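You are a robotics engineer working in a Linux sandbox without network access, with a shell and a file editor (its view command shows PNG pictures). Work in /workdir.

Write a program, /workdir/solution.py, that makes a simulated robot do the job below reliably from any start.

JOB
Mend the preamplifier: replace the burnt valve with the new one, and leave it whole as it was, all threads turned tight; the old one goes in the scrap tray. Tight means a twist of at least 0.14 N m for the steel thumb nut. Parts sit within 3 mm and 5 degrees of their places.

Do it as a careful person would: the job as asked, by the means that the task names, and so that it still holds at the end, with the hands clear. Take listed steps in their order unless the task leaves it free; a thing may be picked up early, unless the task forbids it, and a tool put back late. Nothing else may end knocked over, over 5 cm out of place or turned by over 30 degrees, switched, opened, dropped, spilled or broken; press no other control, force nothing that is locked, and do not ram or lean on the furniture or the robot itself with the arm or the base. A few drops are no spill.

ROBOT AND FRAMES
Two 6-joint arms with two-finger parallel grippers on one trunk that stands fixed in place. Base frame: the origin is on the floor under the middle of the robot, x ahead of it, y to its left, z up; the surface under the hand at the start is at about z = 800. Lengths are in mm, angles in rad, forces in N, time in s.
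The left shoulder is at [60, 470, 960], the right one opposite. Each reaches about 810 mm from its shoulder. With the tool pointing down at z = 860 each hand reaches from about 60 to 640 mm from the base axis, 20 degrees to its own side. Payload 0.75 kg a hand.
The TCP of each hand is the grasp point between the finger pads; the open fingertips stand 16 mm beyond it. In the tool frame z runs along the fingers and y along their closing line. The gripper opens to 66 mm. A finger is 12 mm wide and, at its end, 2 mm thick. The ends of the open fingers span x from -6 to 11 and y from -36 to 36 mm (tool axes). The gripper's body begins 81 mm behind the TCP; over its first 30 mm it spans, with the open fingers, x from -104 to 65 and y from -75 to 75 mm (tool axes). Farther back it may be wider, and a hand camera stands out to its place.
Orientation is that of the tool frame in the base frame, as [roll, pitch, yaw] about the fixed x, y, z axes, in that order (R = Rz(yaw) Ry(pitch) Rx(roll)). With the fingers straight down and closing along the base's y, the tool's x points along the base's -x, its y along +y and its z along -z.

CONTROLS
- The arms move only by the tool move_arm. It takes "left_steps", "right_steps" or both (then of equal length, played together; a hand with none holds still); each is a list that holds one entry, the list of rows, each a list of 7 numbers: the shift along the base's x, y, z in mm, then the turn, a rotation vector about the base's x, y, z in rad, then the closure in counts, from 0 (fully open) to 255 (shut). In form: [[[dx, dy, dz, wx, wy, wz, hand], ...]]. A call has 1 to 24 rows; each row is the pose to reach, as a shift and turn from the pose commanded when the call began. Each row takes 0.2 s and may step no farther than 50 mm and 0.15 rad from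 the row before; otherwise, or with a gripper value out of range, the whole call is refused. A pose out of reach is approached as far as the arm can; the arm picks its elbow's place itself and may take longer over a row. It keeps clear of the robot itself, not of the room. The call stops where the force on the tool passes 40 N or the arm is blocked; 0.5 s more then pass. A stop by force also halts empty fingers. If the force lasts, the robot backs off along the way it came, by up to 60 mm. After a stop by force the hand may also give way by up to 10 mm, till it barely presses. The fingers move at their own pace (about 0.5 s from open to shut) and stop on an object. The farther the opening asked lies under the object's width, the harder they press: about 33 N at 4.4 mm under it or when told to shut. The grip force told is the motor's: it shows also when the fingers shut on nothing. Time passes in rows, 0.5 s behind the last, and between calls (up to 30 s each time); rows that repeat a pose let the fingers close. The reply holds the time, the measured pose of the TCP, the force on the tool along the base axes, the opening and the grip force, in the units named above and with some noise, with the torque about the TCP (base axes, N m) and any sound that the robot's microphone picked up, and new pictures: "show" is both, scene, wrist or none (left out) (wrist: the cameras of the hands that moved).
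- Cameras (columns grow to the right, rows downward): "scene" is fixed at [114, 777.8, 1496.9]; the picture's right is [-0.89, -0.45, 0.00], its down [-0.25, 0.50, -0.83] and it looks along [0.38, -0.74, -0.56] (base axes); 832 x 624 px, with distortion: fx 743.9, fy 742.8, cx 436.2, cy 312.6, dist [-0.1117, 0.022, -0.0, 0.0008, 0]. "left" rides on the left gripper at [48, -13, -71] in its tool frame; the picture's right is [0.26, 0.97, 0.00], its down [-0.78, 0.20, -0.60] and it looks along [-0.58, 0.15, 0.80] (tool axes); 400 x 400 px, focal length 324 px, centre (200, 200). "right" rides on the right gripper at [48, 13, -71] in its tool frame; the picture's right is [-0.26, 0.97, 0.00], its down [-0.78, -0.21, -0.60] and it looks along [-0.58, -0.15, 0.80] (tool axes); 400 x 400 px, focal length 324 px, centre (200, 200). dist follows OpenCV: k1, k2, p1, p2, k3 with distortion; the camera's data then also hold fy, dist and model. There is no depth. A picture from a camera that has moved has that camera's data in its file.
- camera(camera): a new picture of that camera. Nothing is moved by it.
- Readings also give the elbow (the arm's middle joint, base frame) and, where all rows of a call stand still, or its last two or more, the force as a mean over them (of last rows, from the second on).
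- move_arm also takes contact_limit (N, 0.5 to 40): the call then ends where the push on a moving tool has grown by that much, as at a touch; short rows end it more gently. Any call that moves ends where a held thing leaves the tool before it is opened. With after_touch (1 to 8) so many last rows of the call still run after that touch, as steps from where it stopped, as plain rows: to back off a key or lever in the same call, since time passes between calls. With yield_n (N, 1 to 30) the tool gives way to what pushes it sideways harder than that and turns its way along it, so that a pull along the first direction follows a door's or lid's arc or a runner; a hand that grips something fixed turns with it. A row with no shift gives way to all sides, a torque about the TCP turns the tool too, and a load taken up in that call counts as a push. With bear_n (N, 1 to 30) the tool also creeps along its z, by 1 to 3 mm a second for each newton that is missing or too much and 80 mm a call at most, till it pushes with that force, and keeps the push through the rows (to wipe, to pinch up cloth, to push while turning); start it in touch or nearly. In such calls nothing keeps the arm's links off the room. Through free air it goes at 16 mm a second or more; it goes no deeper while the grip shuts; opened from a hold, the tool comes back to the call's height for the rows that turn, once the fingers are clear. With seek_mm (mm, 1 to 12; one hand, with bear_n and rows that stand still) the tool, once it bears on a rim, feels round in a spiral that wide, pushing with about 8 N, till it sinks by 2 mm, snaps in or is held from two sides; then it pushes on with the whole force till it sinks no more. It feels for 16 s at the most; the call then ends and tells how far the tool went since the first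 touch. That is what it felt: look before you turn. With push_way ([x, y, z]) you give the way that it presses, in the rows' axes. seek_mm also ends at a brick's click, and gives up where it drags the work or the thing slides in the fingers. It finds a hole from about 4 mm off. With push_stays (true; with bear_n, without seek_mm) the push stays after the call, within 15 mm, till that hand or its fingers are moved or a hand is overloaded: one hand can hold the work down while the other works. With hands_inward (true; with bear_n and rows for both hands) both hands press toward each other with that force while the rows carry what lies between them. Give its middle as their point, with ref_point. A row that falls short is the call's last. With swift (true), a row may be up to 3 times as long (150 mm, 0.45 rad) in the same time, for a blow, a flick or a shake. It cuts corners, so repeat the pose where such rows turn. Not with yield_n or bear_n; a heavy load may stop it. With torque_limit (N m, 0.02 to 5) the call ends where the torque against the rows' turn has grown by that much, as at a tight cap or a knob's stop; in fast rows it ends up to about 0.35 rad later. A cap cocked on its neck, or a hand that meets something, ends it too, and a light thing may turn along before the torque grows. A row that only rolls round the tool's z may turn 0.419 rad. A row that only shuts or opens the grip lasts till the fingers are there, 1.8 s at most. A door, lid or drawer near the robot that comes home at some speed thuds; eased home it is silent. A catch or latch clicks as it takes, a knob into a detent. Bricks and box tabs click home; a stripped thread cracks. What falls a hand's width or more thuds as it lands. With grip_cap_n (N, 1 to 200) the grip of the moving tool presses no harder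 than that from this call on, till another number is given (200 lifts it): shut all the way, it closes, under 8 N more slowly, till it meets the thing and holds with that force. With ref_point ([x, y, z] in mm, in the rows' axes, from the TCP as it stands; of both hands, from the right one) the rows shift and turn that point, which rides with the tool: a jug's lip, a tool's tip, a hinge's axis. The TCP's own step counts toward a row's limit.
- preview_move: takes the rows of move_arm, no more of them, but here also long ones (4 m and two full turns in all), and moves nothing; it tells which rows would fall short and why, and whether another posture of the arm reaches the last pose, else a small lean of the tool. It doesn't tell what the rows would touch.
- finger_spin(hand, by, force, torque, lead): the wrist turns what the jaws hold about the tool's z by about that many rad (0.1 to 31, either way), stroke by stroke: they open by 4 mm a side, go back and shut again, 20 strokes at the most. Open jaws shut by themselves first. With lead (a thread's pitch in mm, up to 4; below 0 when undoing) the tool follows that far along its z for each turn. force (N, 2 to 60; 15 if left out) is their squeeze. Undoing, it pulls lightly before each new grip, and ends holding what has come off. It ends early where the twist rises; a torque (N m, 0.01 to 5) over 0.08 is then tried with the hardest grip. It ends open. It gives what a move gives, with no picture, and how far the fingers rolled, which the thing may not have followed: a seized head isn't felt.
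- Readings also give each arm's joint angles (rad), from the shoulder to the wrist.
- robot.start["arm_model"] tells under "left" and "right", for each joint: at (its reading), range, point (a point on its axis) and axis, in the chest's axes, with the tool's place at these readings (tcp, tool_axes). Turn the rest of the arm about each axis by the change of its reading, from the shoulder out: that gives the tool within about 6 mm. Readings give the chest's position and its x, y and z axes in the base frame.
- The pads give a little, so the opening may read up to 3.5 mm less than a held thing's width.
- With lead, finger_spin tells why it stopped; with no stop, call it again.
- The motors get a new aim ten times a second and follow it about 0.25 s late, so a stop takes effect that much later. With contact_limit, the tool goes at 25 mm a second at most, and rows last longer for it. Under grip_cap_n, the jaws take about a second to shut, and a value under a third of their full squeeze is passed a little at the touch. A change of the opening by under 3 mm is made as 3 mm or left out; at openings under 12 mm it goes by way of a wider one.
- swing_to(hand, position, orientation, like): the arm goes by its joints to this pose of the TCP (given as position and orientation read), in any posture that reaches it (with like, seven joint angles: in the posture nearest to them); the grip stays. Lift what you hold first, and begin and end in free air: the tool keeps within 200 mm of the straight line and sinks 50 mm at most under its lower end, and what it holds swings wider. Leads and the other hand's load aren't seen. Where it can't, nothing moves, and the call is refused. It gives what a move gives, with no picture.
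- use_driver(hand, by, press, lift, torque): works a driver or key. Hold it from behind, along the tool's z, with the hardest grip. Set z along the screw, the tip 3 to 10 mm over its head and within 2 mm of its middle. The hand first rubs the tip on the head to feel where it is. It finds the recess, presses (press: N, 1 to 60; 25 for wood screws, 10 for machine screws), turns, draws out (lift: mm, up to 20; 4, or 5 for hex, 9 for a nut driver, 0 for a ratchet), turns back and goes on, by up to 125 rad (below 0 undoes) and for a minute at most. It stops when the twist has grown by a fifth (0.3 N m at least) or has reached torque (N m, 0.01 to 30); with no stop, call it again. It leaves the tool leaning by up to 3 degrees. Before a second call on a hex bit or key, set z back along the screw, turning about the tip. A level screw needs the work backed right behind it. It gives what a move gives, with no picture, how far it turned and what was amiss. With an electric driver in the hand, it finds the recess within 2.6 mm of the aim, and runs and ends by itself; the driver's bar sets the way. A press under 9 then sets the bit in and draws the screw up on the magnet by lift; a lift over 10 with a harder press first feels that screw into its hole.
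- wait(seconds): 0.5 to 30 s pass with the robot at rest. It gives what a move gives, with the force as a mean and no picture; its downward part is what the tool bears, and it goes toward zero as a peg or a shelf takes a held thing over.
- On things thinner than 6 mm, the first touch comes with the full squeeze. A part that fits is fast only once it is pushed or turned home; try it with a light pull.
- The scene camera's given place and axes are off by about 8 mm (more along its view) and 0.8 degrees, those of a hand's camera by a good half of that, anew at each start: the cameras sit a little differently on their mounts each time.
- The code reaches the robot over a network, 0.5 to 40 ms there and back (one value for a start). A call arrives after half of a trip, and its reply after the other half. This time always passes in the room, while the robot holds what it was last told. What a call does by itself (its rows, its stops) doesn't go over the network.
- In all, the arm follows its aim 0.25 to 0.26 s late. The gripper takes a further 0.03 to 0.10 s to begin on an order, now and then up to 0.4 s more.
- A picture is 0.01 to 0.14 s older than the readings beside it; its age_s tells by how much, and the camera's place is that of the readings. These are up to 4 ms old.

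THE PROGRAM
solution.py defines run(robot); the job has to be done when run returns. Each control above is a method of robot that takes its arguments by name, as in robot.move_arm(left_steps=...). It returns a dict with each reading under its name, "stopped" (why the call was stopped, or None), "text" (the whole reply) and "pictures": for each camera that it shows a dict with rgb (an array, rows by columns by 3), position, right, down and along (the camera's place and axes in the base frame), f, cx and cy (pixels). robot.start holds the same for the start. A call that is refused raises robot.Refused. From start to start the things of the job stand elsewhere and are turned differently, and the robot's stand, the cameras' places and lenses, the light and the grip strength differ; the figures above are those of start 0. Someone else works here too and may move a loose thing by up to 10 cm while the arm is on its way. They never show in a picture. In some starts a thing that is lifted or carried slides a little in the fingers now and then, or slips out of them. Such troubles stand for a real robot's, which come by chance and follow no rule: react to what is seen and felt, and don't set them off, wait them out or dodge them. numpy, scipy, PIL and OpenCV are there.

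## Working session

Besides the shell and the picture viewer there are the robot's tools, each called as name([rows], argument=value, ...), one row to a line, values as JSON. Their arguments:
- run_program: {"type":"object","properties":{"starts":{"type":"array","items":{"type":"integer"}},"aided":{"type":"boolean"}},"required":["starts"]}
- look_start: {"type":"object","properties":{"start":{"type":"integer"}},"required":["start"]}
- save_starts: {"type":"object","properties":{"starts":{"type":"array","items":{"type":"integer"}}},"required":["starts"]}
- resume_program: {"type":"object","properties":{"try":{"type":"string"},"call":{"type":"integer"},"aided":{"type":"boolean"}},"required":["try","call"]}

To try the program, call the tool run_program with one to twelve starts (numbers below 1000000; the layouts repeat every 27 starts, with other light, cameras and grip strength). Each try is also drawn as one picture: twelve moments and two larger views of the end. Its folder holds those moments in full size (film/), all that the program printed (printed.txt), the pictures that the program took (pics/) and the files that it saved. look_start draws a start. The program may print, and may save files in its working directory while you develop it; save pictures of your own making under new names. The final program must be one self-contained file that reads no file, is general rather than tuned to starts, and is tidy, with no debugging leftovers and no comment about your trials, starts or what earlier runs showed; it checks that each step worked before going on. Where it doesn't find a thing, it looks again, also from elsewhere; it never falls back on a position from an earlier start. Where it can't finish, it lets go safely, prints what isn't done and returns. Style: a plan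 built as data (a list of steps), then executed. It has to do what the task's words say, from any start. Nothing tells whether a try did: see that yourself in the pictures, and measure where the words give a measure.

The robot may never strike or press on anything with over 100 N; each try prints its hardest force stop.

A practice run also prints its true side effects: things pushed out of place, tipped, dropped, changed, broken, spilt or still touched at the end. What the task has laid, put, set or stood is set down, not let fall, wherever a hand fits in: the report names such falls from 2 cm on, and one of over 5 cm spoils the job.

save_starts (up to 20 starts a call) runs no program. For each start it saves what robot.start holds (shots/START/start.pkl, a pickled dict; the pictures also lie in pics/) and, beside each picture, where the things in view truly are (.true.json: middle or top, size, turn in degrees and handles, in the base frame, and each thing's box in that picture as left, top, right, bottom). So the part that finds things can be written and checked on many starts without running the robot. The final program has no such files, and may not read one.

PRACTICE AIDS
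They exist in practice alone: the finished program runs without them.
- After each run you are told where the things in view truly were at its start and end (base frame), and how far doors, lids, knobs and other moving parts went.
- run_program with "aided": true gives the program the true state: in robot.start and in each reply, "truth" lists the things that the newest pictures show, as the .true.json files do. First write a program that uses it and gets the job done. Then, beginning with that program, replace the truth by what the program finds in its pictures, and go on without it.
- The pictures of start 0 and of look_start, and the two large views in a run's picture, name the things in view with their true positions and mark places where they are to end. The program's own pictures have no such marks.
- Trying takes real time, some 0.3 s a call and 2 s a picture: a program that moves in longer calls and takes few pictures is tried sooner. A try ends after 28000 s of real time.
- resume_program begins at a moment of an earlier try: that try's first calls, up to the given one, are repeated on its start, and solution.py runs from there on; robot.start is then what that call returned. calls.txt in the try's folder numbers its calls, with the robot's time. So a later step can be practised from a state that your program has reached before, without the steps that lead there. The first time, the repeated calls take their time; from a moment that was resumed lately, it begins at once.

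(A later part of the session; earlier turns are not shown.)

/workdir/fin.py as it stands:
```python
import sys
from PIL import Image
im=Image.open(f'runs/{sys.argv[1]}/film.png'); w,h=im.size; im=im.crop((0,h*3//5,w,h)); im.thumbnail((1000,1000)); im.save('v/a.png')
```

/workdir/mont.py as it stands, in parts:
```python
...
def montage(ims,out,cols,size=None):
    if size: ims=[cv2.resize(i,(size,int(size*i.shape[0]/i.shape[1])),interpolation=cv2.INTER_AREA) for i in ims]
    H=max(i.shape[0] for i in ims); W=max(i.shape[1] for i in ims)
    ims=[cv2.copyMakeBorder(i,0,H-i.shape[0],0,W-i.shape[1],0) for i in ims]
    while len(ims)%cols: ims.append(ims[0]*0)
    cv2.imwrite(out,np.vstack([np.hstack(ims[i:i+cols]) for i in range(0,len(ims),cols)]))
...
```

run_program(starts=[135,138,143,148,153,159])

```text
start 135: the program ran to its end; ended at 1064 s after 688 calls; force stops 0; side effects: none; picture: runs/063_start135/film.png
truly, at the start (base frame, mm): valve guard middle [440.0, 115.0, 933.0], turned -90.0 degrees; tall valve middle [440.0, 165.0, 898.0], turned -90.0 degrees; tall valve middle [440.0, 65.0, 898.0], turned -90.0 degrees; new valve middle [360.0, -95.0, 846.0], turned 90.0 degrees; screening can middle [440.0, 115.0, 891.0], turned -90.0 degrees; steel thumb nut middle [440.0, 205.0, 949.0], turned -90.0 degrees; steel thumb nut middle [440.0, 25.0, 949.0], turned -90.0 degrees; burnt valve middle [440.0, 115.0, 889.0], turned -90.0 degrees; scrap tray top [450.0, -124.0, 819.0], turned 130.0 degrees; preamplifier chassis middle [464.0, 115.0, 884.0], turned -90.0 degrees; repair board middle [430.0, 145.0, 813.0], turned -90.0 degrees; scrap tray middle [450.0, -124.0, 828.0], turned 130.0 degrees
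truly, at the end (base frame, mm): valve guard middle [446.0, 112.0, 933.0], turned -89.0 degrees; tall valve middle [446.0, 161.0, 898.0], turned -89.0 degrees; tall valve middle [448.0, 61.0, 898.0], turned -89.0 degrees; new valve middle [447.0, 111.0, 889.0], turned 121.0 degrees; screening can middle [447.0, 111.0, 891.0], turned -90.0 degrees; steel thumb nut middle [445.0, 201.0, 949.0], turned 70.0 degrees; steel thumb nut middle [449.0, 21.0, 949.0], turned 26.0 degrees; burnt valve middle [457.0, -137.0, 829.0], turned -123.0 degrees; scrap tray top [450.0, -124.0, 819.0], turned 130.0 degrees; map sheet middle [400.0, -580.0, 800.0], its own corners [[505.0, -431.0, 800.0], [295.0, -431.0, 800.0], [295.0, -728.0, 800.0], [505.0, -728.0, 800.0]], 100% lying open
put_on left nut: stopped in row 7 (left hand): the held thing left the tool; the commanded pose is now the measured one
The preamplifier is mended.

start 138: the program ran to its end; ended at 952 s after 638 calls; force stops 0; side effects: none; picture: runs/063_start138/film.png
truly, at the start (base frame, mm): valve guard middle [440.0, 215.0, 933.0], turned -90.0 degrees; tall valve middle [440.0, 265.0, 898.0], turned -90.0 degrees; tall valve middle [440.0, 165.0, 898.0], turned -90.0 degrees; new valve middle [360.0, 5.0, 846.0], turned 90.0 degrees; screening can middle [440.0, 215.0, 891.0], turned -90.0 degrees; steel thumb nut middle [440.0, 305.0, 949.0], turned -90.0 degrees; steel thumb nut middle [440.0, 125.0, 949.0], turned -90.0 degrees; scrap tray top [469.0, -9.0, 819.0], turned -19.0 degrees; map sheet middle [400.0, -480.0, 800.0], its own corners [[505.0, -331.0, 800.0], [295.0, -331.0, 800.0], [295.0, -628.0, 800.0], [505.0, -628.0, 800.0]], 100% lying open; preamplifier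 chassis middle [464.0, 215.0, 884.0], turned -90.0 degrees; repair board middle [430.0, 245.0, 813.0], turned -90.0 degrees
truly, at the end (base frame, mm): valve guard middle [445.0, 216.0, 933.0], turned -92.0 degrees; tall valve middle [445.0, 266.0, 898.0], turned -92.0 degrees; tall valve middle [443.0, 166.0, 898.0], turned -92.0 degrees; new valve middle [444.0, 216.0, 889.0], turned 89.0 degrees; screening can middle [444.0, 216.0, 891.0], turned -94.0 degrees; steel thumb nut middle [447.0, 306.0, 949.0], turned -29.0 degrees; steel thumb nut middle [441.0, 126.0, 949.0], turned -28.0 degrees; burnt valve middle [470.0, -6.0, 829.0], turned 68.0 degrees; scrap tray top [469.0, -9.0, 819.0], turned -19.0 degrees; map sheet middle [400.0, -480.0, 800.0], its own corners [[505.0, -331.0, 800.0], [295.0, -331.0, 800.0], [295.0, -628.0, 800.0], [505.0, -628.0, 800.0]], 100% lying open; repair board middle [430.0, 245.0, 813.0], turned -90.0 degrees; preamplifier chassis middle [469.0, 215.0, 884.0], turned -92.0 degrees
The preamplifier is mended.

start 143: the program ran to its end; ended at 910 s after 590 calls; force stops 0; side effects: none; picture: runs/063_start143/film.png
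truly, at the start (base frame, mm): valve guard middle [390.0, 215.0, 933.0], turned -90.0 degrees; tall valve middle [390.0, 265.0, 898.0], turned -90.0 degrees; tall valve middle [390.0, 165.0, 898.0], turned -90.0 degrees; new valve middle [310.0, 5.0, 846.0], turned 90.0 degrees; screening can middle [390.0, 215.0, 891.0], turned -90.0 degrees; steel thumb nut middle [390.0, 305.0, 949.0], turned -90.0 degrees; steel thumb nut middle [390.0, 125.0, 949.0], turned -90.0 degrees; burnt valve middle [390.0, 215.0, 889.0], turned -90.0 degrees; scrap tray top [440.0, -5.0, 819.0], turned 90.0 degrees; preamplifier chassis middle [414.0, 215.0, 884.0], turned -90.0 degrees; map sheet middle [350.0, -480.0, 800.0], its own corners [[455.0, -331.0, 800.0], [245.0, -331.0, 800.0], [245.0, -628.0, 800.0], [455.0, -628.0, 800.0]], 100% lying open; repair board middle [380.0, 245.0, 813.0], turned -90.0 degrees; preamplifier leaflet middle [648.0, 356.0, 933.0], turned -95.0 degrees; magnifying glass middle [585.0, -565.0, 809.0], turned 177.0 degrees
truly, at the end (base frame, mm): valve guard middle [382.0, 219.0, 933.0], turned -91.0 degrees; tall valve middle [383.0, 268.0, 898.0], turned -91.0 degrees; tall valve middle [382.0, 168.0, 898.0], turned -91.0 degrees; new valve middle [383.0, 218.0, 889.0], turned 89.0 degrees; screening can middle [383.0, 218.0, 891.0], turned -90.0 degrees; steel thumb nut middle [383.0, 308.0, 949.0], turned -2.0 degrees; steel thumb nut middle [382.0, 128.0, 949.0], turned -172.0 degrees; burnt valve middle [433.0, -11.0, 829.0], turned -151.0 degrees; scrap tray top [440.0, -5.0, 819.0], turned 90.0 degrees; map sheet middle [350.0, -480.0, 800.0], its own corners [[455.0, -331.0, 800.0], [245.0, -331.0, 800.0], [245.0, -628.0, 800.0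], [455.0, -628.0, 800.0]], 100% lying open; preamplifier chassis middle [407.0, 218.0, 884.0], turned -91.0 degrees; repair board middle [380.0, 245.0, 813.0], turned -90.0 degrees; preamplifier leaflet middle [648.0, 356.0, 933.0], turned -95.0 degrees; magnifying glass middle [585.0, -565.0, 809.0], turned 177.0 degrees; box tag middle [600.0, -435.0, 800.0], turned -95.0 degrees; box tag middle [600.0, -360.0, 800.0], turned -86.0 degrees
The preamplifier is mended.

start 148: the program ran to its end; ended at 982 s after 655 calls; force stops 0; side effects: none; picture: runs/063_start148/film.png
truly, at the start (base frame, mm): valve guard middle [490.0, 165.0, 933.0], turned -90.0 degrees; tall valve middle [490.0, 215.0, 898.0], turned -90.0 degrees; tall valve middle [490.0, 115.0, 898.0], turned -90.0 degrees; new valve middle [410.0, -45.0, 846.0], turned 90.0 degrees; screening can middle [490.0, 165.0, 891.0], turned -90.0 degrees; steel thumb nut middle [490.0, 255.0, 949.0], turned -90.0 degrees; scrap tray top [504.0, -68.0, 819.0], turned 81.0 degrees; repair board middle [480.0, 195.0, 813.0], turned -90.0 degrees; preamplifier chassis middle [514.0, 165.0, 884.0], turned -90.0 degrees; scrap tray middle [504.0, -68.0, 828.0], turned 81.0 degrees
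truly, at the end (base frame, mm): valve guard middle [493.0, 165.0, 933.0], turned -90.0 degrees; tall valve middle [494.0, 215.0, 898.0], turned -90.0 degrees; tall valve middle [494.0, 115.0, 898.0], turned -90.0 degrees; new valve middle [494.0, 165.0, 889.0], turned 60.0 degrees; screening can middle [494.0, 165.0, 891.0], turned -91.0 degrees; steel thumb nut middle [493.0, 255.0, 949.0], turned -13.0 degrees; steel thumb nut middle [494.0, 75.0, 949.0], turned -57.0 degrees; map sheet middle [450.0, -530.0, 800.0], its own corners [[555.0, -381.0, 800.0], [345.0, -381.0, 800.0], [345.0, -678.0, 800.0], [555.0, -678.0, 800.0]], 100% lying open; repair board middle [480.0, 195.0, 813.0], turned -90.0 degrees
put_on right nut: the right nut is not where it was
The preamplifier is mended.

start 153: the program ran to its end; ended at 1030 s after 665 calls; force stops 0; side effects: none; picture: runs/063_start153/film.png
truly, at the start (base frame, mm): valve guard middle [390.0, 15.0, 933.0], turned -90.0 degrees; tall valve middle [390.0, 65.0, 898.0], turned -90.0 degrees; tall valve middle [390.0, -35.0, 898.0], turned -90.0 degrees; new valve middle [310.0, -195.0, 846.0], turned 90.0 degrees; screening can middle [390.0, 15.0, 891.0], turned -90.0 degrees; steel thumb nut middle [390.0, 105.0, 949.0], turned -90.0 degrees; steel thumb nut middle [390.0, -75.0, 949.0], turned -90.0 degrees; burnt valve middle [390.0, 15.0, 889.0], turned -90.0 degrees; scrap tray top [413.0, -198.0, 819.0], turned 71.0 degrees; preamplifier chassis middle [414.0, 15.0, 884.0], turned -90.0 degrees; repair board middle [380.0, 45.0, 813.0], turned -90.0 degrees; scrap tray middle [413.0, -198.0, 828.0], turned 71.0 degrees; preamplifier leaflet middle [644.0, 172.0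, 933.0], turned -89.0 degrees
truly, at the end (base frame, mm): valve guard middle [390.0, 16.0, 933.0], turned -90.0 degrees; tall valve middle [391.0, 66.0, 898.0], turned -90.0 degrees; tall valve middle [391.0, -34.0, 898.0], turned -90.0 degrees; new valve middle [391.0, 16.0, 889.0], turned 105.0 degrees; screening can middle [391.0, 16.0, 891.0], turned -92.0 degrees; steel thumb nut middle [391.0, 106.0, 949.0], turned 180.0 degrees; steel thumb nut middle [391.0, -74.0, 949.0], turned -38.0 degrees; burnt valve middle [422.0, -194.0, 829.0], turned 106.0 degrees; scrap tray top [413.0, -198.0, 819.0], turned 71.0 degrees; scrap tray middle [413.0, -198.0, 828.0], turned 71.0 degrees; map sheet middle [350.0, -680.0, 800.0], its own corners [[455.0, -531.0, 800.0], [245.0, -531.0, 800.0], [245.0, -828.0, 800.0], [455.0, -828.0, 800.0]], 100% lying open; loan card middle [580.0, 450.0, 801.0], turned -180.0 degrees; booklet middle [600.0, -410.0, 803.0], turned -97.0 degrees; booklet middle [600.0, -410.0, 801.0], turned -86.0 degrees
put_on guard: stopped in row 4 (left hand): the held thing left the tool; the commanded pose is now the measured one
The preamplifier is mended.

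start 159: the program ran to its end; ended at 1271 s after 758 calls; force stops 0; side effects: none; picture: runs/063_start159/film.png
truly, at the start (base frame, mm): valve guard middle [490.0, 215.0, 933.0], turned -90.0 degrees; tall valve middle [490.0, 265.0, 898.0], turned -90.0 degrees; tall valve middle [490.0, 165.0, 898.0], turned -90.0 degrees; new valve middle [410.0, 5.0, 846.0], turned 90.0 degrees; screening can middle [490.0, 215.0, 891.0], turned -90.0 degrees; steel thumb nut middle [490.0, 305.0, 949.0], turned -90.0 degrees; steel thumb nut middle [490.0, 125.0, 949.0], turned -90.0 degrees; scrap tray top [404.0, -85.0, 819.0], turned -28.0 degrees; preamplifier chassis middle [514.0, 215.0, 884.0], turned -90.0 degrees; repair board middle [480.0, 245.0, 813.0], turned -90.0 degrees; map sheet middle [450.0, -480.0, 800.0], its own corners [[555.0, -331.0, 800.0], [345.0, -331.0, 800.0], [345.0, -628.0, 800.0], [555.0, -628.0, 800.0]], 100% lying open; preamplifier leaflet middle [743.0, 382.0, 933.0], turned -88.0 degrees
truly, at the end (base frame, mm): valve guard middle [488.0, 215.0, 933.0], turned -89.0 degrees; tall valve middle [489.0, 264.0, 898.0], turned -89.0 degrees; tall valve middle [490.0, 164.0, 898.0], turned -89.0 degrees; new valve middle [489.0, 214.0, 889.0], turned 76.0 degrees; screening can middle [489.0, 214.0, 891.0], turned -91.0 degrees; steel thumb nut middle [488.0, 304.0, 949.0], turned -10.0 degrees; steel thumb nut middle [490.0, 124.0, 949.0], turned -70.0 degrees; burnt valve middle [401.0, -87.0, 829.0], turned -44.0 degrees; scrap tray top [404.0, -85.0, 819.0], turned -28.0 degrees; map sheet middle [450.0, -480.0, 800.0], its own corners [[555.0, -331.0, 800.0], [345.0, -331.0, 800.0], [345.0,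 -628.0, 800.0], [555.0, -628.0, 800.0]], 100% lying open; repair board middle [480.0, 245.0, 813.0], turned -90.0 degrees; preamplifier chassis middle [514.0, 215.0, 884.0], turned -89.0 degrees
put_on right nut: the right nut is not where it was
put_on right nut: the right nut is nowhere to be seen
The preamplifier is mended.
```

```bash
cd /workdir
python3 fin.py 063_start148; ls runs/063_start159; ls runs/063_start159/pics | wc -l; tail -5 runs/063_start159/calls.txt | cut -c1-300; grep -n camera runs/063_start159/calls.txt | tail -75 | cut -c1-100 | awk '{printf "%s | ", $0} END{print ""}'
```

```text
calls.txt
film
film.png
pics
printed.txt
solution.py
248
754 1262.2 s move_arm
755 1266.8 s move_arm
756 1266.8 s camera
757 1266.8 s camera
758 1271.4 s move_arm
296:296 462.1 s camera | 312:312 483.0 s camera | 314:314 484.6 s camera | 342:342 517.5 s camera | 344:344 518.9 s camera | 355:355 532.6 s camera | 357:357 534.2 s camera | 379:379 557.6 s camera | 393:393 575.0 s camera | 395:395 576.5 s camera | 406:406 593.0 s camera | 408:408 594.4 s camera | 423:423 617.2 s camera | 425:425 618.6 s camera | 435:435 632.0 s camera | 437:437 633.6 s camera | 457:457 663.9 s camera | 468:468 687.9 s camera | 481:481 713.7 s camera | 497:497 740.5 s camera | 514:514 753.7 s camera | 517:517 760.1 s camera | 522:522 768.1 s camera | 524:524 774.6 s camera | 526:526 781.7 s camera | 528:528 787.2 s camera | 531:531 797.3 s camera | 533:533 800.4 s camera | 535:535 810.6 s camera | 538:538 818.6 s camera | 540:540 827.6 s camera | 542:542 829.4 s camera | 544:544 831.3 s camera | 546:546 836.8 s camera | 548:548 842.4 s camera | 550:550 845.9 s camera | 553:553 857.3 s camera | 555:555 868.4 s camera | 557:557 873.8 s camera | 560:560 884.0 s camera | 563:563 894.2 s camera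 | 565:565 905.2 s camera | 568:568 912.0 s camera | 571:571 919.3 s camera | 573:573 927.0 s camera | 576:576 939.8 s camera | 578:578 952.2 s camera | 581:581 960.9 s camera | 584:584 975.9 s camera | 586:586 982.4 s camera | 588:588 986.8 s camera | 590:590 988.4 s camera | 592:592 990.0 s camera | 594:594 995.5 s camera | 596:596 1001.2 s camera | 599:599 1009.3 s camera | 603:603 1024.5 s camera | 605:605 1031.5 s camera | 610:610 1037.2 s camera | 612:612 1044.0 s camera | 614:614 1051.1 s camera | 616:616 1056.5 s camera | 619:619 1066.7 s camera | 621:621 1071.1 s camera | 623:623 1072.5 s camera | 631:631 1086.0 s camera | 633:633 1087.6 s camera | 662:662 1128.0 s camera | 684:684 1164.3 s camera | 711:711 1205.7 s camera | 733:733 1238.3 s camera | 751:751 1254.0 s camera | 753:753 1256.6 s camera | 756:756 1266.8 s camera | 757:757 1266.8 s camera | 
```

View /workdir/v/a.png

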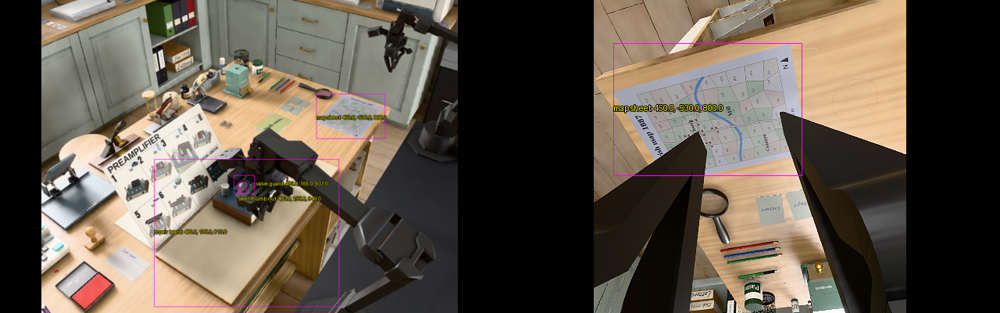

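```bash
cd /workdir; cat mont.py; ls runs/063_start148/pics | tail -6; ls runs/063_start159/pics | grep png | awk '{printf "%s ",$0}'
```

```text
import cv2,numpy as np,pickle,sys
def montage(ims,out,cols,size=None):
    if size: ims=[cv2.resize(i,(size,int(size*i.shape[0]/i.shape[1])),interpolation=cv2.INTER_AREA) for i in ims]
    H=max(i.shape[0] for i in ims); W=max(i.shape[1] for i in ims)
    ims=[cv2.copyMakeBorder(i,0,H-i.shape[0],0,W-i.shape[1],0) for i in ims]
    while len(ims)%cols: ims.append(ims[0]*0)
    cv2.imwrite(out,np.vstack([np.hstack(ims[i:i+cols]) for i in range(0,len(ims),cols)]))
def bgr(rgb,g=0.7): return (255*(rgb[...,::-1]/255.)**g).astype(np.uint8).copy()
705_left.json
705_left.png
709_right.json
709_right.png
710_right.json
710_right.png
000_left.png 000_right.png 000_scene.png 002_left.png 004_left.png 006_left.png 008_right.png 011_right.png 013_right.png 015_left.png 018_left.png 021_left.png 025_left.png 031_right.png 034_right.png 037_right.png 039_right.png 043_left.png 046_left.png 061_left.png 075_left.png 091_left.png 115_left.png 123_left.png 127_left.png 129_left.png 149_left.png 169_left.png 187_left.png 210_left.png 217_left.png 221_left.png 223_left.png 234_left.png 240_left.png 242_left.png 244_left.png 265_left.png 272_left.png 274_left.png 276_left.png 291_left.png 299_left.png 304_right.png 306_right.png 323_right.png 330_right.png 331_right.png 336_left.png 338_left.png 354_left.png 357_left.png 386_left.png 388_left.png 399_left.png 401_left.png 424_left.png 439_left.png 441_left.png 452_left.png 454_left.png 470_left.png 472_left.png 483_left.png 485_left.png 506_left.png 517_left.png 531_left.png 548_left.png 565_left.png 568_left.png 573_left.png 575_left.png 578_left.png 580_left.png 583_left.png 585_left.png 587_left.png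 590_left.png 593_left.png 595_left.png 597_left.png 599_left.png 601_left.png 603_left.png 606_left.png 608_left.png 611_left.png 614_left.png 617_left.png 619_left.png 622_left.png 625_left.png 628_left.png 631_left.png 633_left.png 636_left.png 640_left.png 642_left.png 644_left.png 646_left.png 648_left.png 650_left.png 652_left.png 655_left.png 659_left.png 662_left.png 667_left.png 669_left.png 671_left.png 673_left.png 676_left.png 678_left.png 680_left.png 689_left.png 691_left.png 720_left.png 743_left.png 770_left.png 793_left.png 811_left.png 813_left.png 816_right.png 817_right.png 
```

```bash
cd /workdir; python3 -c "
from mont import *
L=['063_start148/pics/705_left','063_start148/pics/710_right']+['063_start159/pics/%s_left'%n for n in '565 568 573 575 578 580 583 585 587 590 669 671 673 676 678 680'.split()]
ims=[cv2.putText(cv2.imread('runs/%s.png'%l),l[-9:],(5,25),0,.8,(0,255,255),2) for l in L]
montage(ims,'v/a.png',6,230)"
```

```text
(no output)
```

View /workdir/v/a.png

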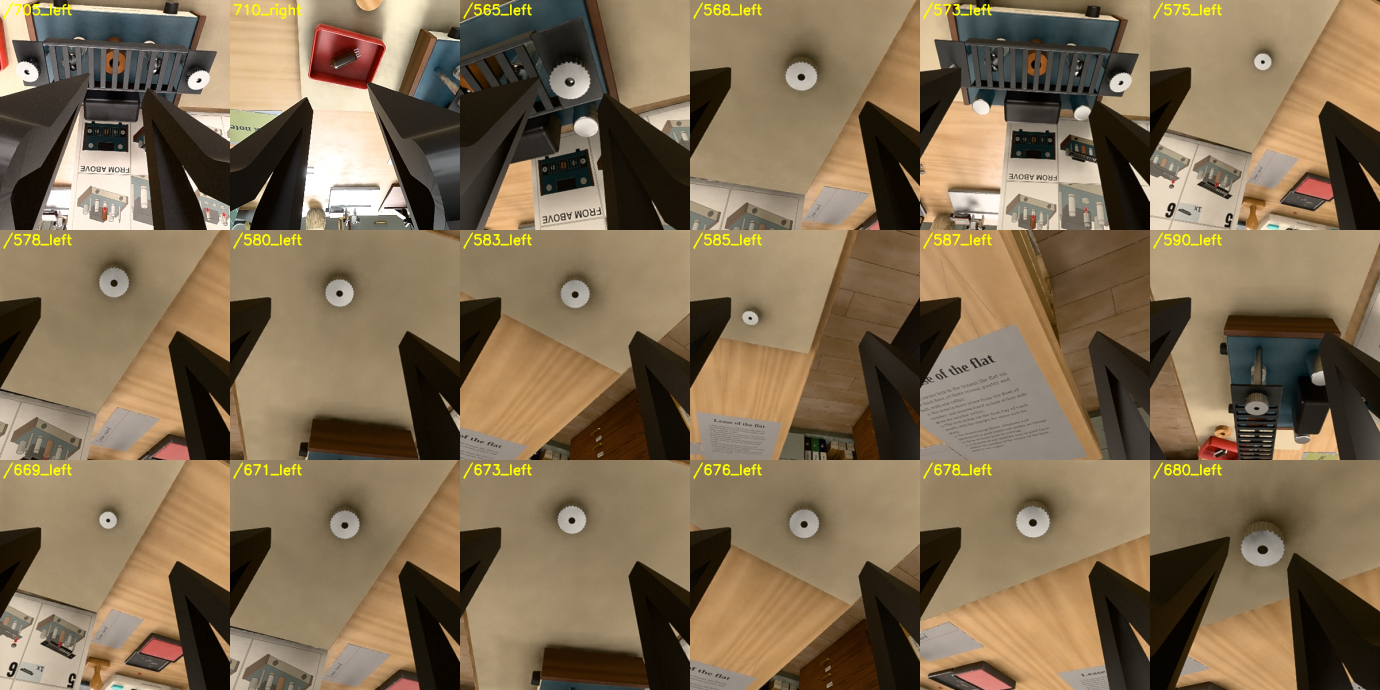

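```bash
cd /workdir; cat dev_solution.py; cp dev_solution.py solution.py; for s in 116 118 119; do echo == $s; grep -E "RESULT|MISHAP|STEP|stopped" runs/062_start$s/trace.txt | cut -c1-200; done
```

```text
import sys; sys.path.insert(0,'/workdir')
def run(robot):
    import devrun
    devrun.run(robot,attempts=4)
== 116
   0     0 STEP 0 find_work amplifier
  29    50 STEP 1 take_off left nut
 101   169 STEP 2 take_off right nut
 171   285 STEP 3 take_off guard
 194   318 STEP 100 trial guard
 206   332 MISHAP DEV DROP
 212   342 STEP 200 lost guard
 247   419 RESULT guard in 5 lost at [  6. 249. 957.] true [([7.0, 248.0, 823.0], 0)] OK 35 -> [([6.0, 249.0, 823.0], 0)]
 298   481 STEP 101 trial guard
 310   501 MISHAP DEV DROP
 316   511 STEP 201 lost guard
 351   591 RESULT guard out 13 lost at [  5. 219. 992.] true [([-1.0, 199.0, 839.0], 12)] OK 35 -> [([6.0, 249.0, 823.0], 0)]
 400   651 STEP 102 trial guard
 412   667 MISHAP DEV DROP
 417   675 STEP 202 lost guard
 431   723 MISHAP no hand can get at the guard
 436   731 MISHAP no hand can get at the guard
 441   737 MISHAP no hand can get at the guard
 445   745 RESULT guard in 22 lost at [ -1.  13. 990.] true [([-8.0, 64.0, 922.0], 67)] FAILED 28 -> [([-8.0, 64.0, 922.0], 67)]
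== 118
   0     0 STEP 0 find_work amplifier
  29    54 STEP 1 take_off left nut
 100   172 STEP 2 take_off right nut
 170   288 STEP 3 take_off guard
 191   318 STEP 100 trial guard
 203   332 MISHAP DEV DROP
 208   342 STEP 200 lost guard
 241   416 RESULT guard in 9 lost at [  0. 246. 992.] true [([-1.0, 247.0, 823.0], 0)] OK 33 -> [([1.0, 248.0, 823.0], 0)]
 286   473 STEP 101 trial guard
 301   497 MISHAP DEV DROP
 306   506 STEP 201 lost guard
 342   586 RESULT guard out 15 lost at [  3. 244. 991.] true [([8.0, 218.0, 838.0], 11)] OK 36 -> [([2.0, 249.0, 823.0], 0)]
 368   618 MISHAP the guard catches on the way down
 391   653 MISHAP the guard catches on the way down
 433   712 STEP 102 trial guard
 446   728 MISHAP DEV DROP
 451   737 STEP 202 lost guard
 484   812 RESULT guard in 14 lost at [  0. 199. 991.] true [([-3.0, 233.0, 823.0], 0)] OK 33 -> [([2.0, 249.0, 823.0], 0)]
 527   866 STEP 103 trial guard
 539   880 MISHAP DEV DROP
 544   890 STEP 203 lost guard
 580   968 RESULT guard in 4 lost at [  3. 249. 951.] true [([0.0, 250.0, 823.0], 0)] OK 36 -> [([1.0, 249.0, 823.0], 0)]
 590   978    ! stopped in row 4 (left hand): the held thing left the tool; the commanded pose is now the measured one
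 590   978 MISHAP stopped in row 4 (left hand): the held thing left the tool; the commanded pose is now the measured one
== 119
   0     0 STEP 0 find_work amplifier
  29    52 STEP 1 take_off left nut
  95   165 STEP 2 take_off right nut
 185   301 STEP 3 take_off guard
 205   330 STEP 100 trial guard
 217   349 MISHAP DEV DROP
 222   357 STEP 200 lost guard
 256   435 RESULT guard in 30 lost at [ -0.  -1. 955.] true [([0.0, 0.0, 933.0], 0)] OK 34 -> [([5.0, 249.0, 823.0], 0)]
 315   508 STEP 101 trial guard
 328   527 MISHAP DEV DROP
 333   535 STEP 201 lost guard
 367   612 RESULT guard in 25 lost at [ -1.  -2. 993.] true [([-1.0, 4.0, 948.0], 3)] OK 34 -> [([6.0, 248.0, 823.0], 0)]
 422   681 STEP 102 trial guard
 438   705 MISHAP DEV DROP
 443   714 STEP 202 lost guard
 489   943 MISHAP the guard is nowhere to be seen
 553  1242 MISHAP the guard is nowhere to be seen
 602  1470 MISHAP the guard is nowhere to be seen
 606  1483 RESULT guard out 7 lost at [  3.  74. 982.] true [([8.0, 32.0, 921.0], 53)] FAILED 163 -> [([8.0, 32.0, 921.0], 53)]
```

run_program(starts=[159,148], aided=true)

```text
start 159: the program ran to its end; ended at 923 s after 632 calls; force stops 0; side effects: none; picture: runs/064_start159/film.png
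truly, at the start (base frame, mm): valve guard middle [490.0, 215.0, 933.0], turned -90.0 degrees; tall valve middle [490.0, 265.0, 898.0], turned -90.0 degrees; tall valve middle [490.0, 165.0, 898.0], turned -90.0 degrees; new valve middle [410.0, 5.0, 846.0], turned 90.0 degrees; screening can middle [490.0, 215.0, 891.0], turned -90.0 degrees; steel thumb nut middle [490.0, 305.0, 949.0], turned -90.0 degrees; steel thumb nut middle [490.0, 125.0, 949.0], turned -90.0 degrees; scrap tray top [404.0, -85.0, 819.0], turned -28.0 degrees; preamplifier chassis middle [514.0, 215.0, 884.0], turned -90.0 degrees; repair board middle [480.0, 245.0, 813.0], turned -90.0 degrees; map sheet middle [450.0, -480.0, 800.0], its own corners [[555.0, -331.0, 800.0], [345.0, -331.0, 800.0], [345.0, -628.0, 800.0], [555.0, -628.0, 800.0]], 100% lying open; preamplifier leaflet middle [743.0, 382.0, 933.0], turned -88.0 degrees
truly, at the end (base frame, mm): valve guard middle [491.0, 214.0, 933.0], turned -90.0 degrees; tall valve middle [492.0, 264.0, 898.0], turned -90.0 degrees; tall valve middle [492.0, 164.0, 898.0], turned -90.0 degrees; new valve middle [492.0, 214.0, 889.0], turned 75.0 degrees; screening can middle [492.0, 214.0, 891.0], turned -92.0 degrees; steel thumb nut middle [492.0, 304.0, 949.0], turned 171.0 degrees; steel thumb nut middle [492.0, 124.0, 949.0], turned -25.0 degrees; burnt valve middle [407.0, -83.0, 829.0], turned -60.0 degrees; scrap tray top [404.0, -85.0, 819.0], turned -28.0 degrees; map sheet middle [450.0, -480.0, 800.0], its own corners [[555.0, -331.0, 800.0], [345.0, -331.0, 800.0], [345.0, -628.0, 800.0], [555.0, -628.0, 800.0]], 100% lying open; repair board middle [480.0, 245.0, 813.0], turned -90.0 degrees; preamplifier chassis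 middle [516.0, 214.0, 884.0], turned -90.0 degrees
DONE
calls 632 time 922.9 real 1232

start 148: the program ran to its end; ended at 1009 s after 673 calls; force stops 0; side effects: none; picture: runs/064_start148/film.png
truly, at the start (base frame, mm): valve guard middle [490.0, 165.0, 933.0], turned -90.0 degrees; tall valve middle [490.0, 215.0, 898.0], turned -90.0 degrees; tall valve middle [490.0, 115.0, 898.0], turned -90.0 degrees; new valve middle [410.0, -45.0, 846.0], turned 90.0 degrees; screening can middle [490.0, 165.0, 891.0], turned -90.0 degrees; steel thumb nut middle [490.0, 255.0, 949.0], turned -90.0 degrees; scrap tray top [504.0, -68.0, 819.0], turned 81.0 degrees; repair board middle [480.0, 195.0, 813.0], turned -90.0 degrees; preamplifier chassis middle [514.0, 165.0, 884.0], turned -90.0 degrees; scrap tray middle [504.0, -68.0, 828.0], turned 81.0 degrees
truly, at the end (base frame, mm): valve guard middle [498.0, 161.0, 933.0], turned -88.0 degrees; tall valve middle [497.0, 211.0, 898.0], turned -88.0 degrees; tall valve middle [500.0, 111.0, 898.0], turned -88.0 degrees; new valve middle [499.0, 161.0, 889.0], turned 62.0 degrees; screening can middle [499.0, 161.0, 891.0], turned -89.0 degrees; steel thumb nut middle [495.0, 250.0, 949.0], turned -4.0 degrees; steel thumb nut middle [502.0, 71.0, 949.0], turned -97.0 degrees; map sheet middle [450.0, -530.0, 800.0], its own corners [[555.0, -381.0, 800.0], [345.0, -381.0, 800.0], [345.0, -678.0, 800.0], [555.0, -678.0, 800.0]], 100% lying open; repair board middle [480.0, 195.0, 813.0], turned -90.0 degrees
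truly, parts that move: label printer print key slides from 0 (shut) to 3 (open) mm: -0 at the start, -0 to -0 on the way, -0 at the end
take_off right nut: stopped in row 7 (left hand): the held thing left the tool; the commanded pose is now the measured one
put_on guard: the guard is not where it was
DONE
calls 673 time 1008.9 real 1240
```

```bash
cd /workdir; for s in 159 148; do echo == $s; grep -E "thing|MISHAP|STEP|joint|set_down|take " runs/064_start$s/trace.txt | cut -c1-210; done
```

```text
== 159
   0     0 STEP 0 find_work amplifier
  31    52 STEP 1 take_off left nut
  41    68   take left nut left pinch [ -1.1  89.9 954.9] yaw -21 tilt 0 [-6.7  2.7 -2.8] 30.8 [([490.0, 305.0, 949.0], -90.0, 0), ([490.0, 125.0, 949.0], -90.0, 0)]
  95   162   thing 0.77 98 [-0.1 -0.7  0.7  0.  -0.   0. ] mid [-60.5 184.8 822.7] lean 0 
  95   162   set_down left nut left pinch [-60.6 185.8 846.9] yaw 30 tilt 1 [-0.5  0.2 -7.4] 31.6 [([436.0, 402.0, 822.0], -129.0, 0), ([491.0, 127.0, 949.0], -91.0, 0)]
  95   162 STEP 2 take_off right nut
 105   175   take right nut left pinch [  0.1 -89.7 955. ] yaw -37 tilt 1 [-16.9  13.9  -5.6] 31.0 [([436.0, 402.0, 822.0], -129.0, 0), ([491.0, 127.0, 949.0], -91.0, 0)]
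 163   278   thing 0.81 98 [-0.5 -0.3  1.   0.  -0.   0. ] mid [-60.6 315.5 823. ] lean 0 
 163   278   set_down right nut left pinch [-60.4 315.7 848.6] yaw 0 tilt 1 [-0.1 -0.6 -7.4] 31.6 [([436.0, 402.0, 822.0], -129.0, 0), ([438.0, 530.0, 822.0], 22.0, 0)]
 163   278 STEP 3 take_off guard
 173   291   take guard left pinch [ -0.5   0.  935.8] yaw -90 tilt 0 [-5.4  4.  -2.7] 66.0 [([494.0, 214.0, 933.0], -90.0, 0)]
 184   307   thing 0.82 209 [ 2.6 -0.2 -1.1 -0.   0.   0.3] mid [  8.3 249.7 822.4] lean 0 
 184   307   set_down guard left pinch [  7.5 249.9 849.9] yaw -90 tilt 1 [ 0.4  0.7 -7.9] 66.0 [([500.0, 464.0, 823.0], -90.0, 0)]
 184   307 STEP 4 take_off can
 194   320   take can left pinch [ -0.2   0.3 906.8] yaw -60 tilt 0 [ 3.2 -2.3  1.8] 44.0 [([493.0, 214.0, 891.0], -90.0, 0)]
 208   338   thing 0.74 111 [ 0.9  0.2  0.5 -0.   0.  -0. ] mid [-92.8  49.4 845.5] lean 0 
 208   338   set_down can left pinch [-93.1  49.5 893.1] yaw -45 tilt 0 [ 1.2  0.2 -7.4] 44.0 [([401.0, 261.0, 845.0], -75.0, 0)]
 208   338 STEP 5 scrap burnt valve
 216   347   take burnt valve left pinch [ -0.2   0.1 895.5] yaw -60 tilt 0 [ 1.3 -0.7  0.1] 34.0 [([493.0, 214.0, 889.0], -90.0, 0)]
 233   368   thing 0.75 95 [ 1.8 -0.9 -0.4  0.  -0.  -0. ] mid [ -92.8 -111.2  841.1] lean 0 
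 233   368   set_down burnt valve left pinch [ -92.7 -111.6  886.2] yaw -75 tilt 2 [-0.3 -0.4 -8.9] 34.0 [([401.0, 103.0, 841.0], -104.0, 0)]
 237   380   thing 0.52 99 [-0.1 -0.2  0.1 -0.  -0.  -0. ] mid [ -92.9 -111.4  841.2] lean 0 
 239   382   thing 0.6 96 [ 0.4  0.9 -0.6 -0.  -0.   0. ] mid [ -92.5 -110.5  840.6] lean 0 
 249   393   take burnt valve right pinch [ -92.6 -110.9  846.7] yaw 60 tilt 25 [ -9.  -14.2  -1. ] 34.0 [([401.0, 103.0, 841.0], -104.0, 0)]
 261   411 STEP 6 put_on new valve
 265   422   thing 0.59 105 [-4.8  0.5 -0.1  0.   0.  -0. ] mid [ -84.8 -209.5  846.4] lean 0 
 267   423   thing 0.6 114 [-0.4  0.3  0.4  0.   0.  -0. ] mid [ -85.1 -209.2  846.8] lean 0 
 274   431   take new valve left pinch [ -85.6 -209.1  844.9] yaw -60 tilt 4 [-0.6 -0.2  0.1] 30.0 [([410.0, 5.0, 846.0], 90.0, 0)]
 322   488 STEP 7 put_on can
 324   492   thing 0.77 111 [ 0.5 -0.8 -0.  -0.   0.  -0. ] mid [-92.3  48.5 845.5] lean 0 
 326   494   thing 0.67 110 [ 0.1  0.1 -0.3 -0.   0.  -0. ] mid [-92.3  48.6 845.2] lean 0 
 334   503   take can left pinch [-92.   49.  861.4] yaw -44 tilt 0 [ 1.7 -1.9  0.8] 44.0 [([401.0, 261.0, 845.0], -75.0, 0)]
 379   551 STEP 8 put_on guard
 381   555   thing 0.86 204 [ 1.2  0.1  0.1 -0.   0.  -0.4] mid [  9.5 249.8 822.6] lean 0 
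 383   556   thing 0.86 208 [ 0.1  0.3  0.3 -0.   0.  -0.1] mid [  9.6 250.1 822.8] lean 0 
 387   561   take guard left pinch [  9.1 250.3 825.3] yaw -91 tilt 1 [-1.6 -0.1 -0.1] 66.0 [([500.0, 464.0, 823.0], -90.0, 0)]
 405   584 STEP 9 put_on left nut
 408   593   thing 0.79 98 [ 3.9  4.2  0.5  0.  -0.  -0. ] mid [-56.6 189.1 823.2] lean 0 
 410   595   thing 0.8 98 [-0.2 -0.2 -0.1  0.  -0.  -0. ] mid [-56.7 188.8 823.1] lean 0 
 414   599   take left nut left pinch [-56.  189.  829.2] yaw 30 tilt 0 [-1.2  0.3  0.2] 31.0 [([436.0, 402.0, 822.0], -129.0, 0), ([438.0, 530.0, 822.0], 22.0, 0)]
 514   742 STEP 10 put_on right nut
 517   748   thing 0.78 99 [ 5.9  0.7  0.5  0.  -0.   0. ] mid [-54.7 316.2 823.5] lean 0 
 519   750   thing 0.86 98 [-0.2 -0.2  0.1  0.  -0.   0. ] mid [-54.9 316.  823.5] lean 0 
 524   755   take right nut left pinch [-55.4 315.  828.6] yaw 0 tilt 4 [-2.5 -0.1 -0.1] 31.0 [([493.0, 304.0, 949.0], 171.0, 0), ([438.0, 530.0, 822.0], 22.0, 0)]
 625   906 STEP 11 inspect amplifier
== 148
   0     0 STEP 0 find_work amplifier
  29    55 STEP 1 take_off left nut
  40    72   take left nut left pinch [ -1.   90.1 953.6] yaw -26 tilt 0 [-8.2  4.1 -4.4] 30.9 [([490.0, 255.0, 949.0], -90.0, 0)]
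 100   173   thing 0.77 98 [-0.3 -0.8  0.2  0.  -0.  -0. ] mid [-61.3 184.7 822.2] lean 0 
 100   173   set_down left nut left pinch [-61.3 185.7 847.2] yaw 30 tilt 1 [ 0.5  0.3 -7.5] 31.4 [([435.0, 353.0, 822.0], 51.0, 0)]
 100   173 STEP 2 take_off right nut
 112   189   take right nut left pinch [  0.7 -90.6 952.4] yaw -41 tilt 10 [10.  -8.7  3.5] 30.9 [([435.0, 353.0, 822.0], 51.0, 0), ([491.0, 78.0, 949.0], -91.0, 0)]
 179   292    ! stopped in row 7 (left hand): the held thing left the tool; the commanded pose is now the measured one
 179   292 MISHAP stopped in row 7 (left hand): the held thing left the tool; the commanded pose is now the measured one
 194   309   take right nut left pinch [ -0.5 -90.1 958.4] yaw -44 tilt 13 [-11.6   9.   -4.6] 30.7 [([435.0, 353.0, 822.0], 51.0, 0), ([502.0, 71.0, 954.0], -120.0, 0)]
 211   332   thing 0.91 99 [-1.1  0.5  0.2  0.  -0.  -0. ] mid [-61.5 315.8 822.2] lean 0 
 211   332   set_down right nut left pinch [-62.1 316.1 848.9] yaw -16 tilt 8 [ 2.1  0.6 -6.1] 31.5 [([435.0, 353.0, 822.0], 51.0, 0), ([426.0, 476.0, 822.0], -35.0, 0)]
 211   332 STEP 3 take_off guard
 226   351   take guard left pinch [ -0.3  -0.3 936.8] yaw -90 tilt 0 [-2.7  2.3 -1.9] 65.9 [([499.0, 161.0, 933.0], -88.0, 0)]
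 237   367   thing 0.77 213 [ 0.8  1.9 -1.3 -0.   0.   0.2] mid [  6.2 251.6 822.2] lean 0 
 237   367   set_down guard left pinch [  5.6 252.1 849.8] yaw -90 tilt 1 [ 0.1 -0.7 -6.3] 65.9 [([493.0, 412.0, 823.0], -88.0, 0)]
 237   367 STEP 4 take_off can
 247   380   take can left pinch [  0.5   0.1 907.4] yaw -60 tilt 0 [ 1.7 -1.   0.9] 44.0 [([498.0, 161.0, 891.0], -87.0, 0)]
 262   399   thing 0.73 111 [ 0.9  0.3 -0.2 -0.   0.  -0. ] mid [-92.7  48.8 844.8] lean 0 
 262   399   set_down can left pinch [-92.4  48.3 893.8] yaw -45 tilt 2 [ 1.8 -1.  -6.1] 44.0 [([403.0, 205.0, 845.0], -73.0, 0)]
 262   399 STEP 5 scrap burnt valve
 271   410   take burnt valve left pinch [ -0.3   0.3 895.5] yaw -60 tilt 0 [ 0.1  0.  -0.3] 34.0 [([498.0, 161.0, 889.0], -87.0, 1)]
 287   428   thing 0.75 95 [ 0.6  2.2 -0.2  0.  -0.  -0. ] mid [ -93.2 -107.8  841.3] lean 0 
 287   428   set_down burnt valve left pinch [ -92.9 -108.7  887.6] yaw -75 tilt 1 [ 2.3 -1.5 -6.1] 34.0 [([409.0, 48.0, 841.0], -102.0, 0)]
 292   442   thing 0.67 95 [-0.5 -0.8 -0.2 -0.  -0.  -0. ] mid [ -93.7 -108.6  841.1] lean 0 
 294   443   thing 0.7 95 [ 0.1  0.   0.  -0.   0.  -0. ] mid [ -93.6 -108.6  841.1] lean 0 
 303   454   take burnt valve right pinch [ -95.1 -109.7  843.9] yaw 30 tilt 13 [-1.3 -2.  -1.4] 34.0 [([409.0, 48.0, 841.0], -102.0, 0)]
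 315   475 STEP 6 put_on new valve
 319   486   thing 0.62 122 [-5.7  0.4 -0.1  0.   0.  -0. ] mid [ -96.8 -200.8  846.4] lean 0 
 321   488   thing 0.53 125 [-0.2 -0.  -0.1  0.   0.  -0. ] mid [ -97.  -200.9  846.2] lean 0 
 329   497   take new valve left pinch [ -96.6 -201.3  844.4] yaw -63 tilt 13 [ 6.2 -9.2  0.7] 30.0 [([410.0, -45.0, 846.0], 90.0, 0)]
 361   534 STEP 7 put_on can
 363   539   thing 0.77 111 [ 0.  -0.1 -0.  -0.   0.   0. ] mid [-92.7  48.6 844.8] lean 0 
 365   540   thing 0.71 111 [ 0.1  0.1 -0.1 -0.   0.   0. ] mid [-92.6  48.7 844.8] lean 0 
 370   546   take can left pinch [-93.   49.1 860.4] yaw -45 tilt 0 [-2.   1.7 -1.3] 44.0 [([403.0, 205.0, 845.0], -73.0, 0)]
 397   577 STEP 8 put_on guard
 399   582   thing 0.1 219 [ 7.3 -6.4  0.4 -0.  -0.   1.1] mid [ 13.6 245.2 822.6] lean 0 
 399   582 MISHAP the guard is not where it was
 411   608   joint    3 0.85 mid [100.6 237.  822.4] z [0.02, 0.0, 1.0] [([102.0, 236.0, 823.0], 0)]
 411   608   joint    3 0.85 mid [100.6 237.  822.3] z [0.02, 0.0, 1.0] [([102.0, 236.0, 823.0], 0)]
 411   608   joint    3 0.85 mid [100.6 237.  822.4] z [0.02, 0.0, 1.0] [([102.0, 236.0, 823.0], 0)]
 411   608   joint    3 0.84 mid [100.6 237.  822.4] z [0.02, 0.0, 1.0] [([102.0, 236.0, 823.0], 0)]
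 413   617   joint    1 0.78 mid [100.3 237.3 822.7] z [-0.02, 0.0, 1.0] [([102.0, 236.0, 823.0], 0)]
 413   617   joint sq 1 0.71 mid [ 99.9 237.2 823.5] z [-0.0, 0.0, 1.0] [([102.0, 236.0, 823.0], 0)]
 415   623   joint    2 0.77 mid [100.4 237.3 822.7] z [-0.0, 0.0, 1.0] [([102.0, 236.0, 823.0], 0)]
 415   623   joint sq 2 0.76 mid [100.2 237.4 823.5] z [-0.0, -0.0, 1.0] [([102.0, 236.0, 823.0], 0)]
 418   633   joint    3 0.82 mid [ 99.9 237.2 822.9] z [-0.0, 0.0, 1.0] [([102.0, 236.0, 823.0], 0)]
 418   633   joint sq 3 0.8 mid [ 99.8 237.2 823.4] z [-0.0, -0.0, 1.0] [([102.0, 236.0, 823.0], 0)]
 421   642   thing 0.94 204 [ 0.8  0.  -1.6 -0.6  0.8 -0.2] mid [100.7 237.3 821.9] lean 1 [([102.0, 236.0, 823.0], 0)]
 423   644   thing 0.92 213 [ 0.2  0.1 -0.1 -0.  -0.2 -0.1] mid [100.9 237.4 821.8] lean 1 [([102.0, 236.0, 823.0], 0)]
 429   650   take guard left pinch [101.1 237.8 825.8] yaw -90 tilt 1 [-6.1  1.5 -0.5] 65.9 [([588.0, 402.0, 823.0], -87.0, 0)]
 448   676 STEP 9 put_on left nut
 451   684   thing 0.85 98 [-2.1  3.5  0.4  0.  -0.  -0. ] mid [-55.2 194.7 822.7] lean 0 
 453   686   thing 0.86 99 [-0.4  0.2  0.1  0.  -0.  -0. ] mid [-55.6 194.9 822.7] lean 0 
 458   691   take left nut left pinch [-54.7 194.7 828.5] yaw 13 tilt 0 [1.3 0.5 1. ] 30.9 [([435.0, 353.0, 822.0], 51.0, 0)]
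 544   822 STEP 10 put_on right nut
 547   829   thing 0.87 99 [-1.2  0.9  0.5  0.  -0.   0. ] mid [-62.9 315.9 822.7] lean 0 
 549   830   thing 0.87 99 [-0.3 -0.   0.1  0.   0.  -0. ] mid [-63.2 315.9 822.8] lean 0 
 553   835   take right nut left pinch [-63.5 316.2 827.6] yaw 0 tilt 13 [-1.2  0.2  0.5] 30.7 [([497.0, 252.0, 949.0], -5.0, 0), ([426.0, 475.0, 822.0], -35.0, 0)]
 666   991 STEP 11 inspect amplifier
```

save_starts(starts=[159])

```text
shots/159: start.pkl, pics/000_scene.true.json, pics/000_right.true.json, pics/000_left.true.json
```

```bash
cd /workdir; cat runs/063_start159/pics/578_left.json; cat off.py; cat ed.py
```

```text
{"position": [397.8, 504.6, 981.5], "right": [-0.3982, 0.9164, 0.0412], "down": [0.7618, 0.3053, 0.5714], "along": [0.5111, 0.2589, -0.8196], "f": 323.5, "cx": 200.0, "cy": 200.0, "age_s": 0.039}import pickle,numpy as np
import mend as M
from mend import *
np.set_printoptions(precision=1,suppress=True,linewidth=200)
def state(run,step):
    n,i,job=pickle.load(open(f'runs/{run}/state_{step}.pkl','rb')); T=things_of_the_job()
    for t in job.things.values():
        if t.name in T: t.shape=T[t.name].shape; t.kind=T[t.name].kind
    job.tries=0; job.things.setdefault('stand',Thing('stand',stand_shape(),job.left.base)); return job
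def sub(p,a,b):
    import glob
    p=glob.glob(f'/workdir/src/{p}*.py')[0] if p.isdigit() else p
    s=open(p).read(); assert s.count(a)==1,(p,a,s.count(a)); open(p,'w').write(s.replace(a,b))
def block(p,start,end,new):
    """Replace from the line holding `start` up to (not including) `end`."""
    import glob
    p=glob.glob(f'/workdir/src/{p}*.py')[0]; s=open(p).read(); assert s.count(start)==1,(start,s.count(start))
    i=s.index(start); j=s.index(end,i+len(start)) if end else len(s); open(p,'w').write(s[:i]+new+s[j:])
```

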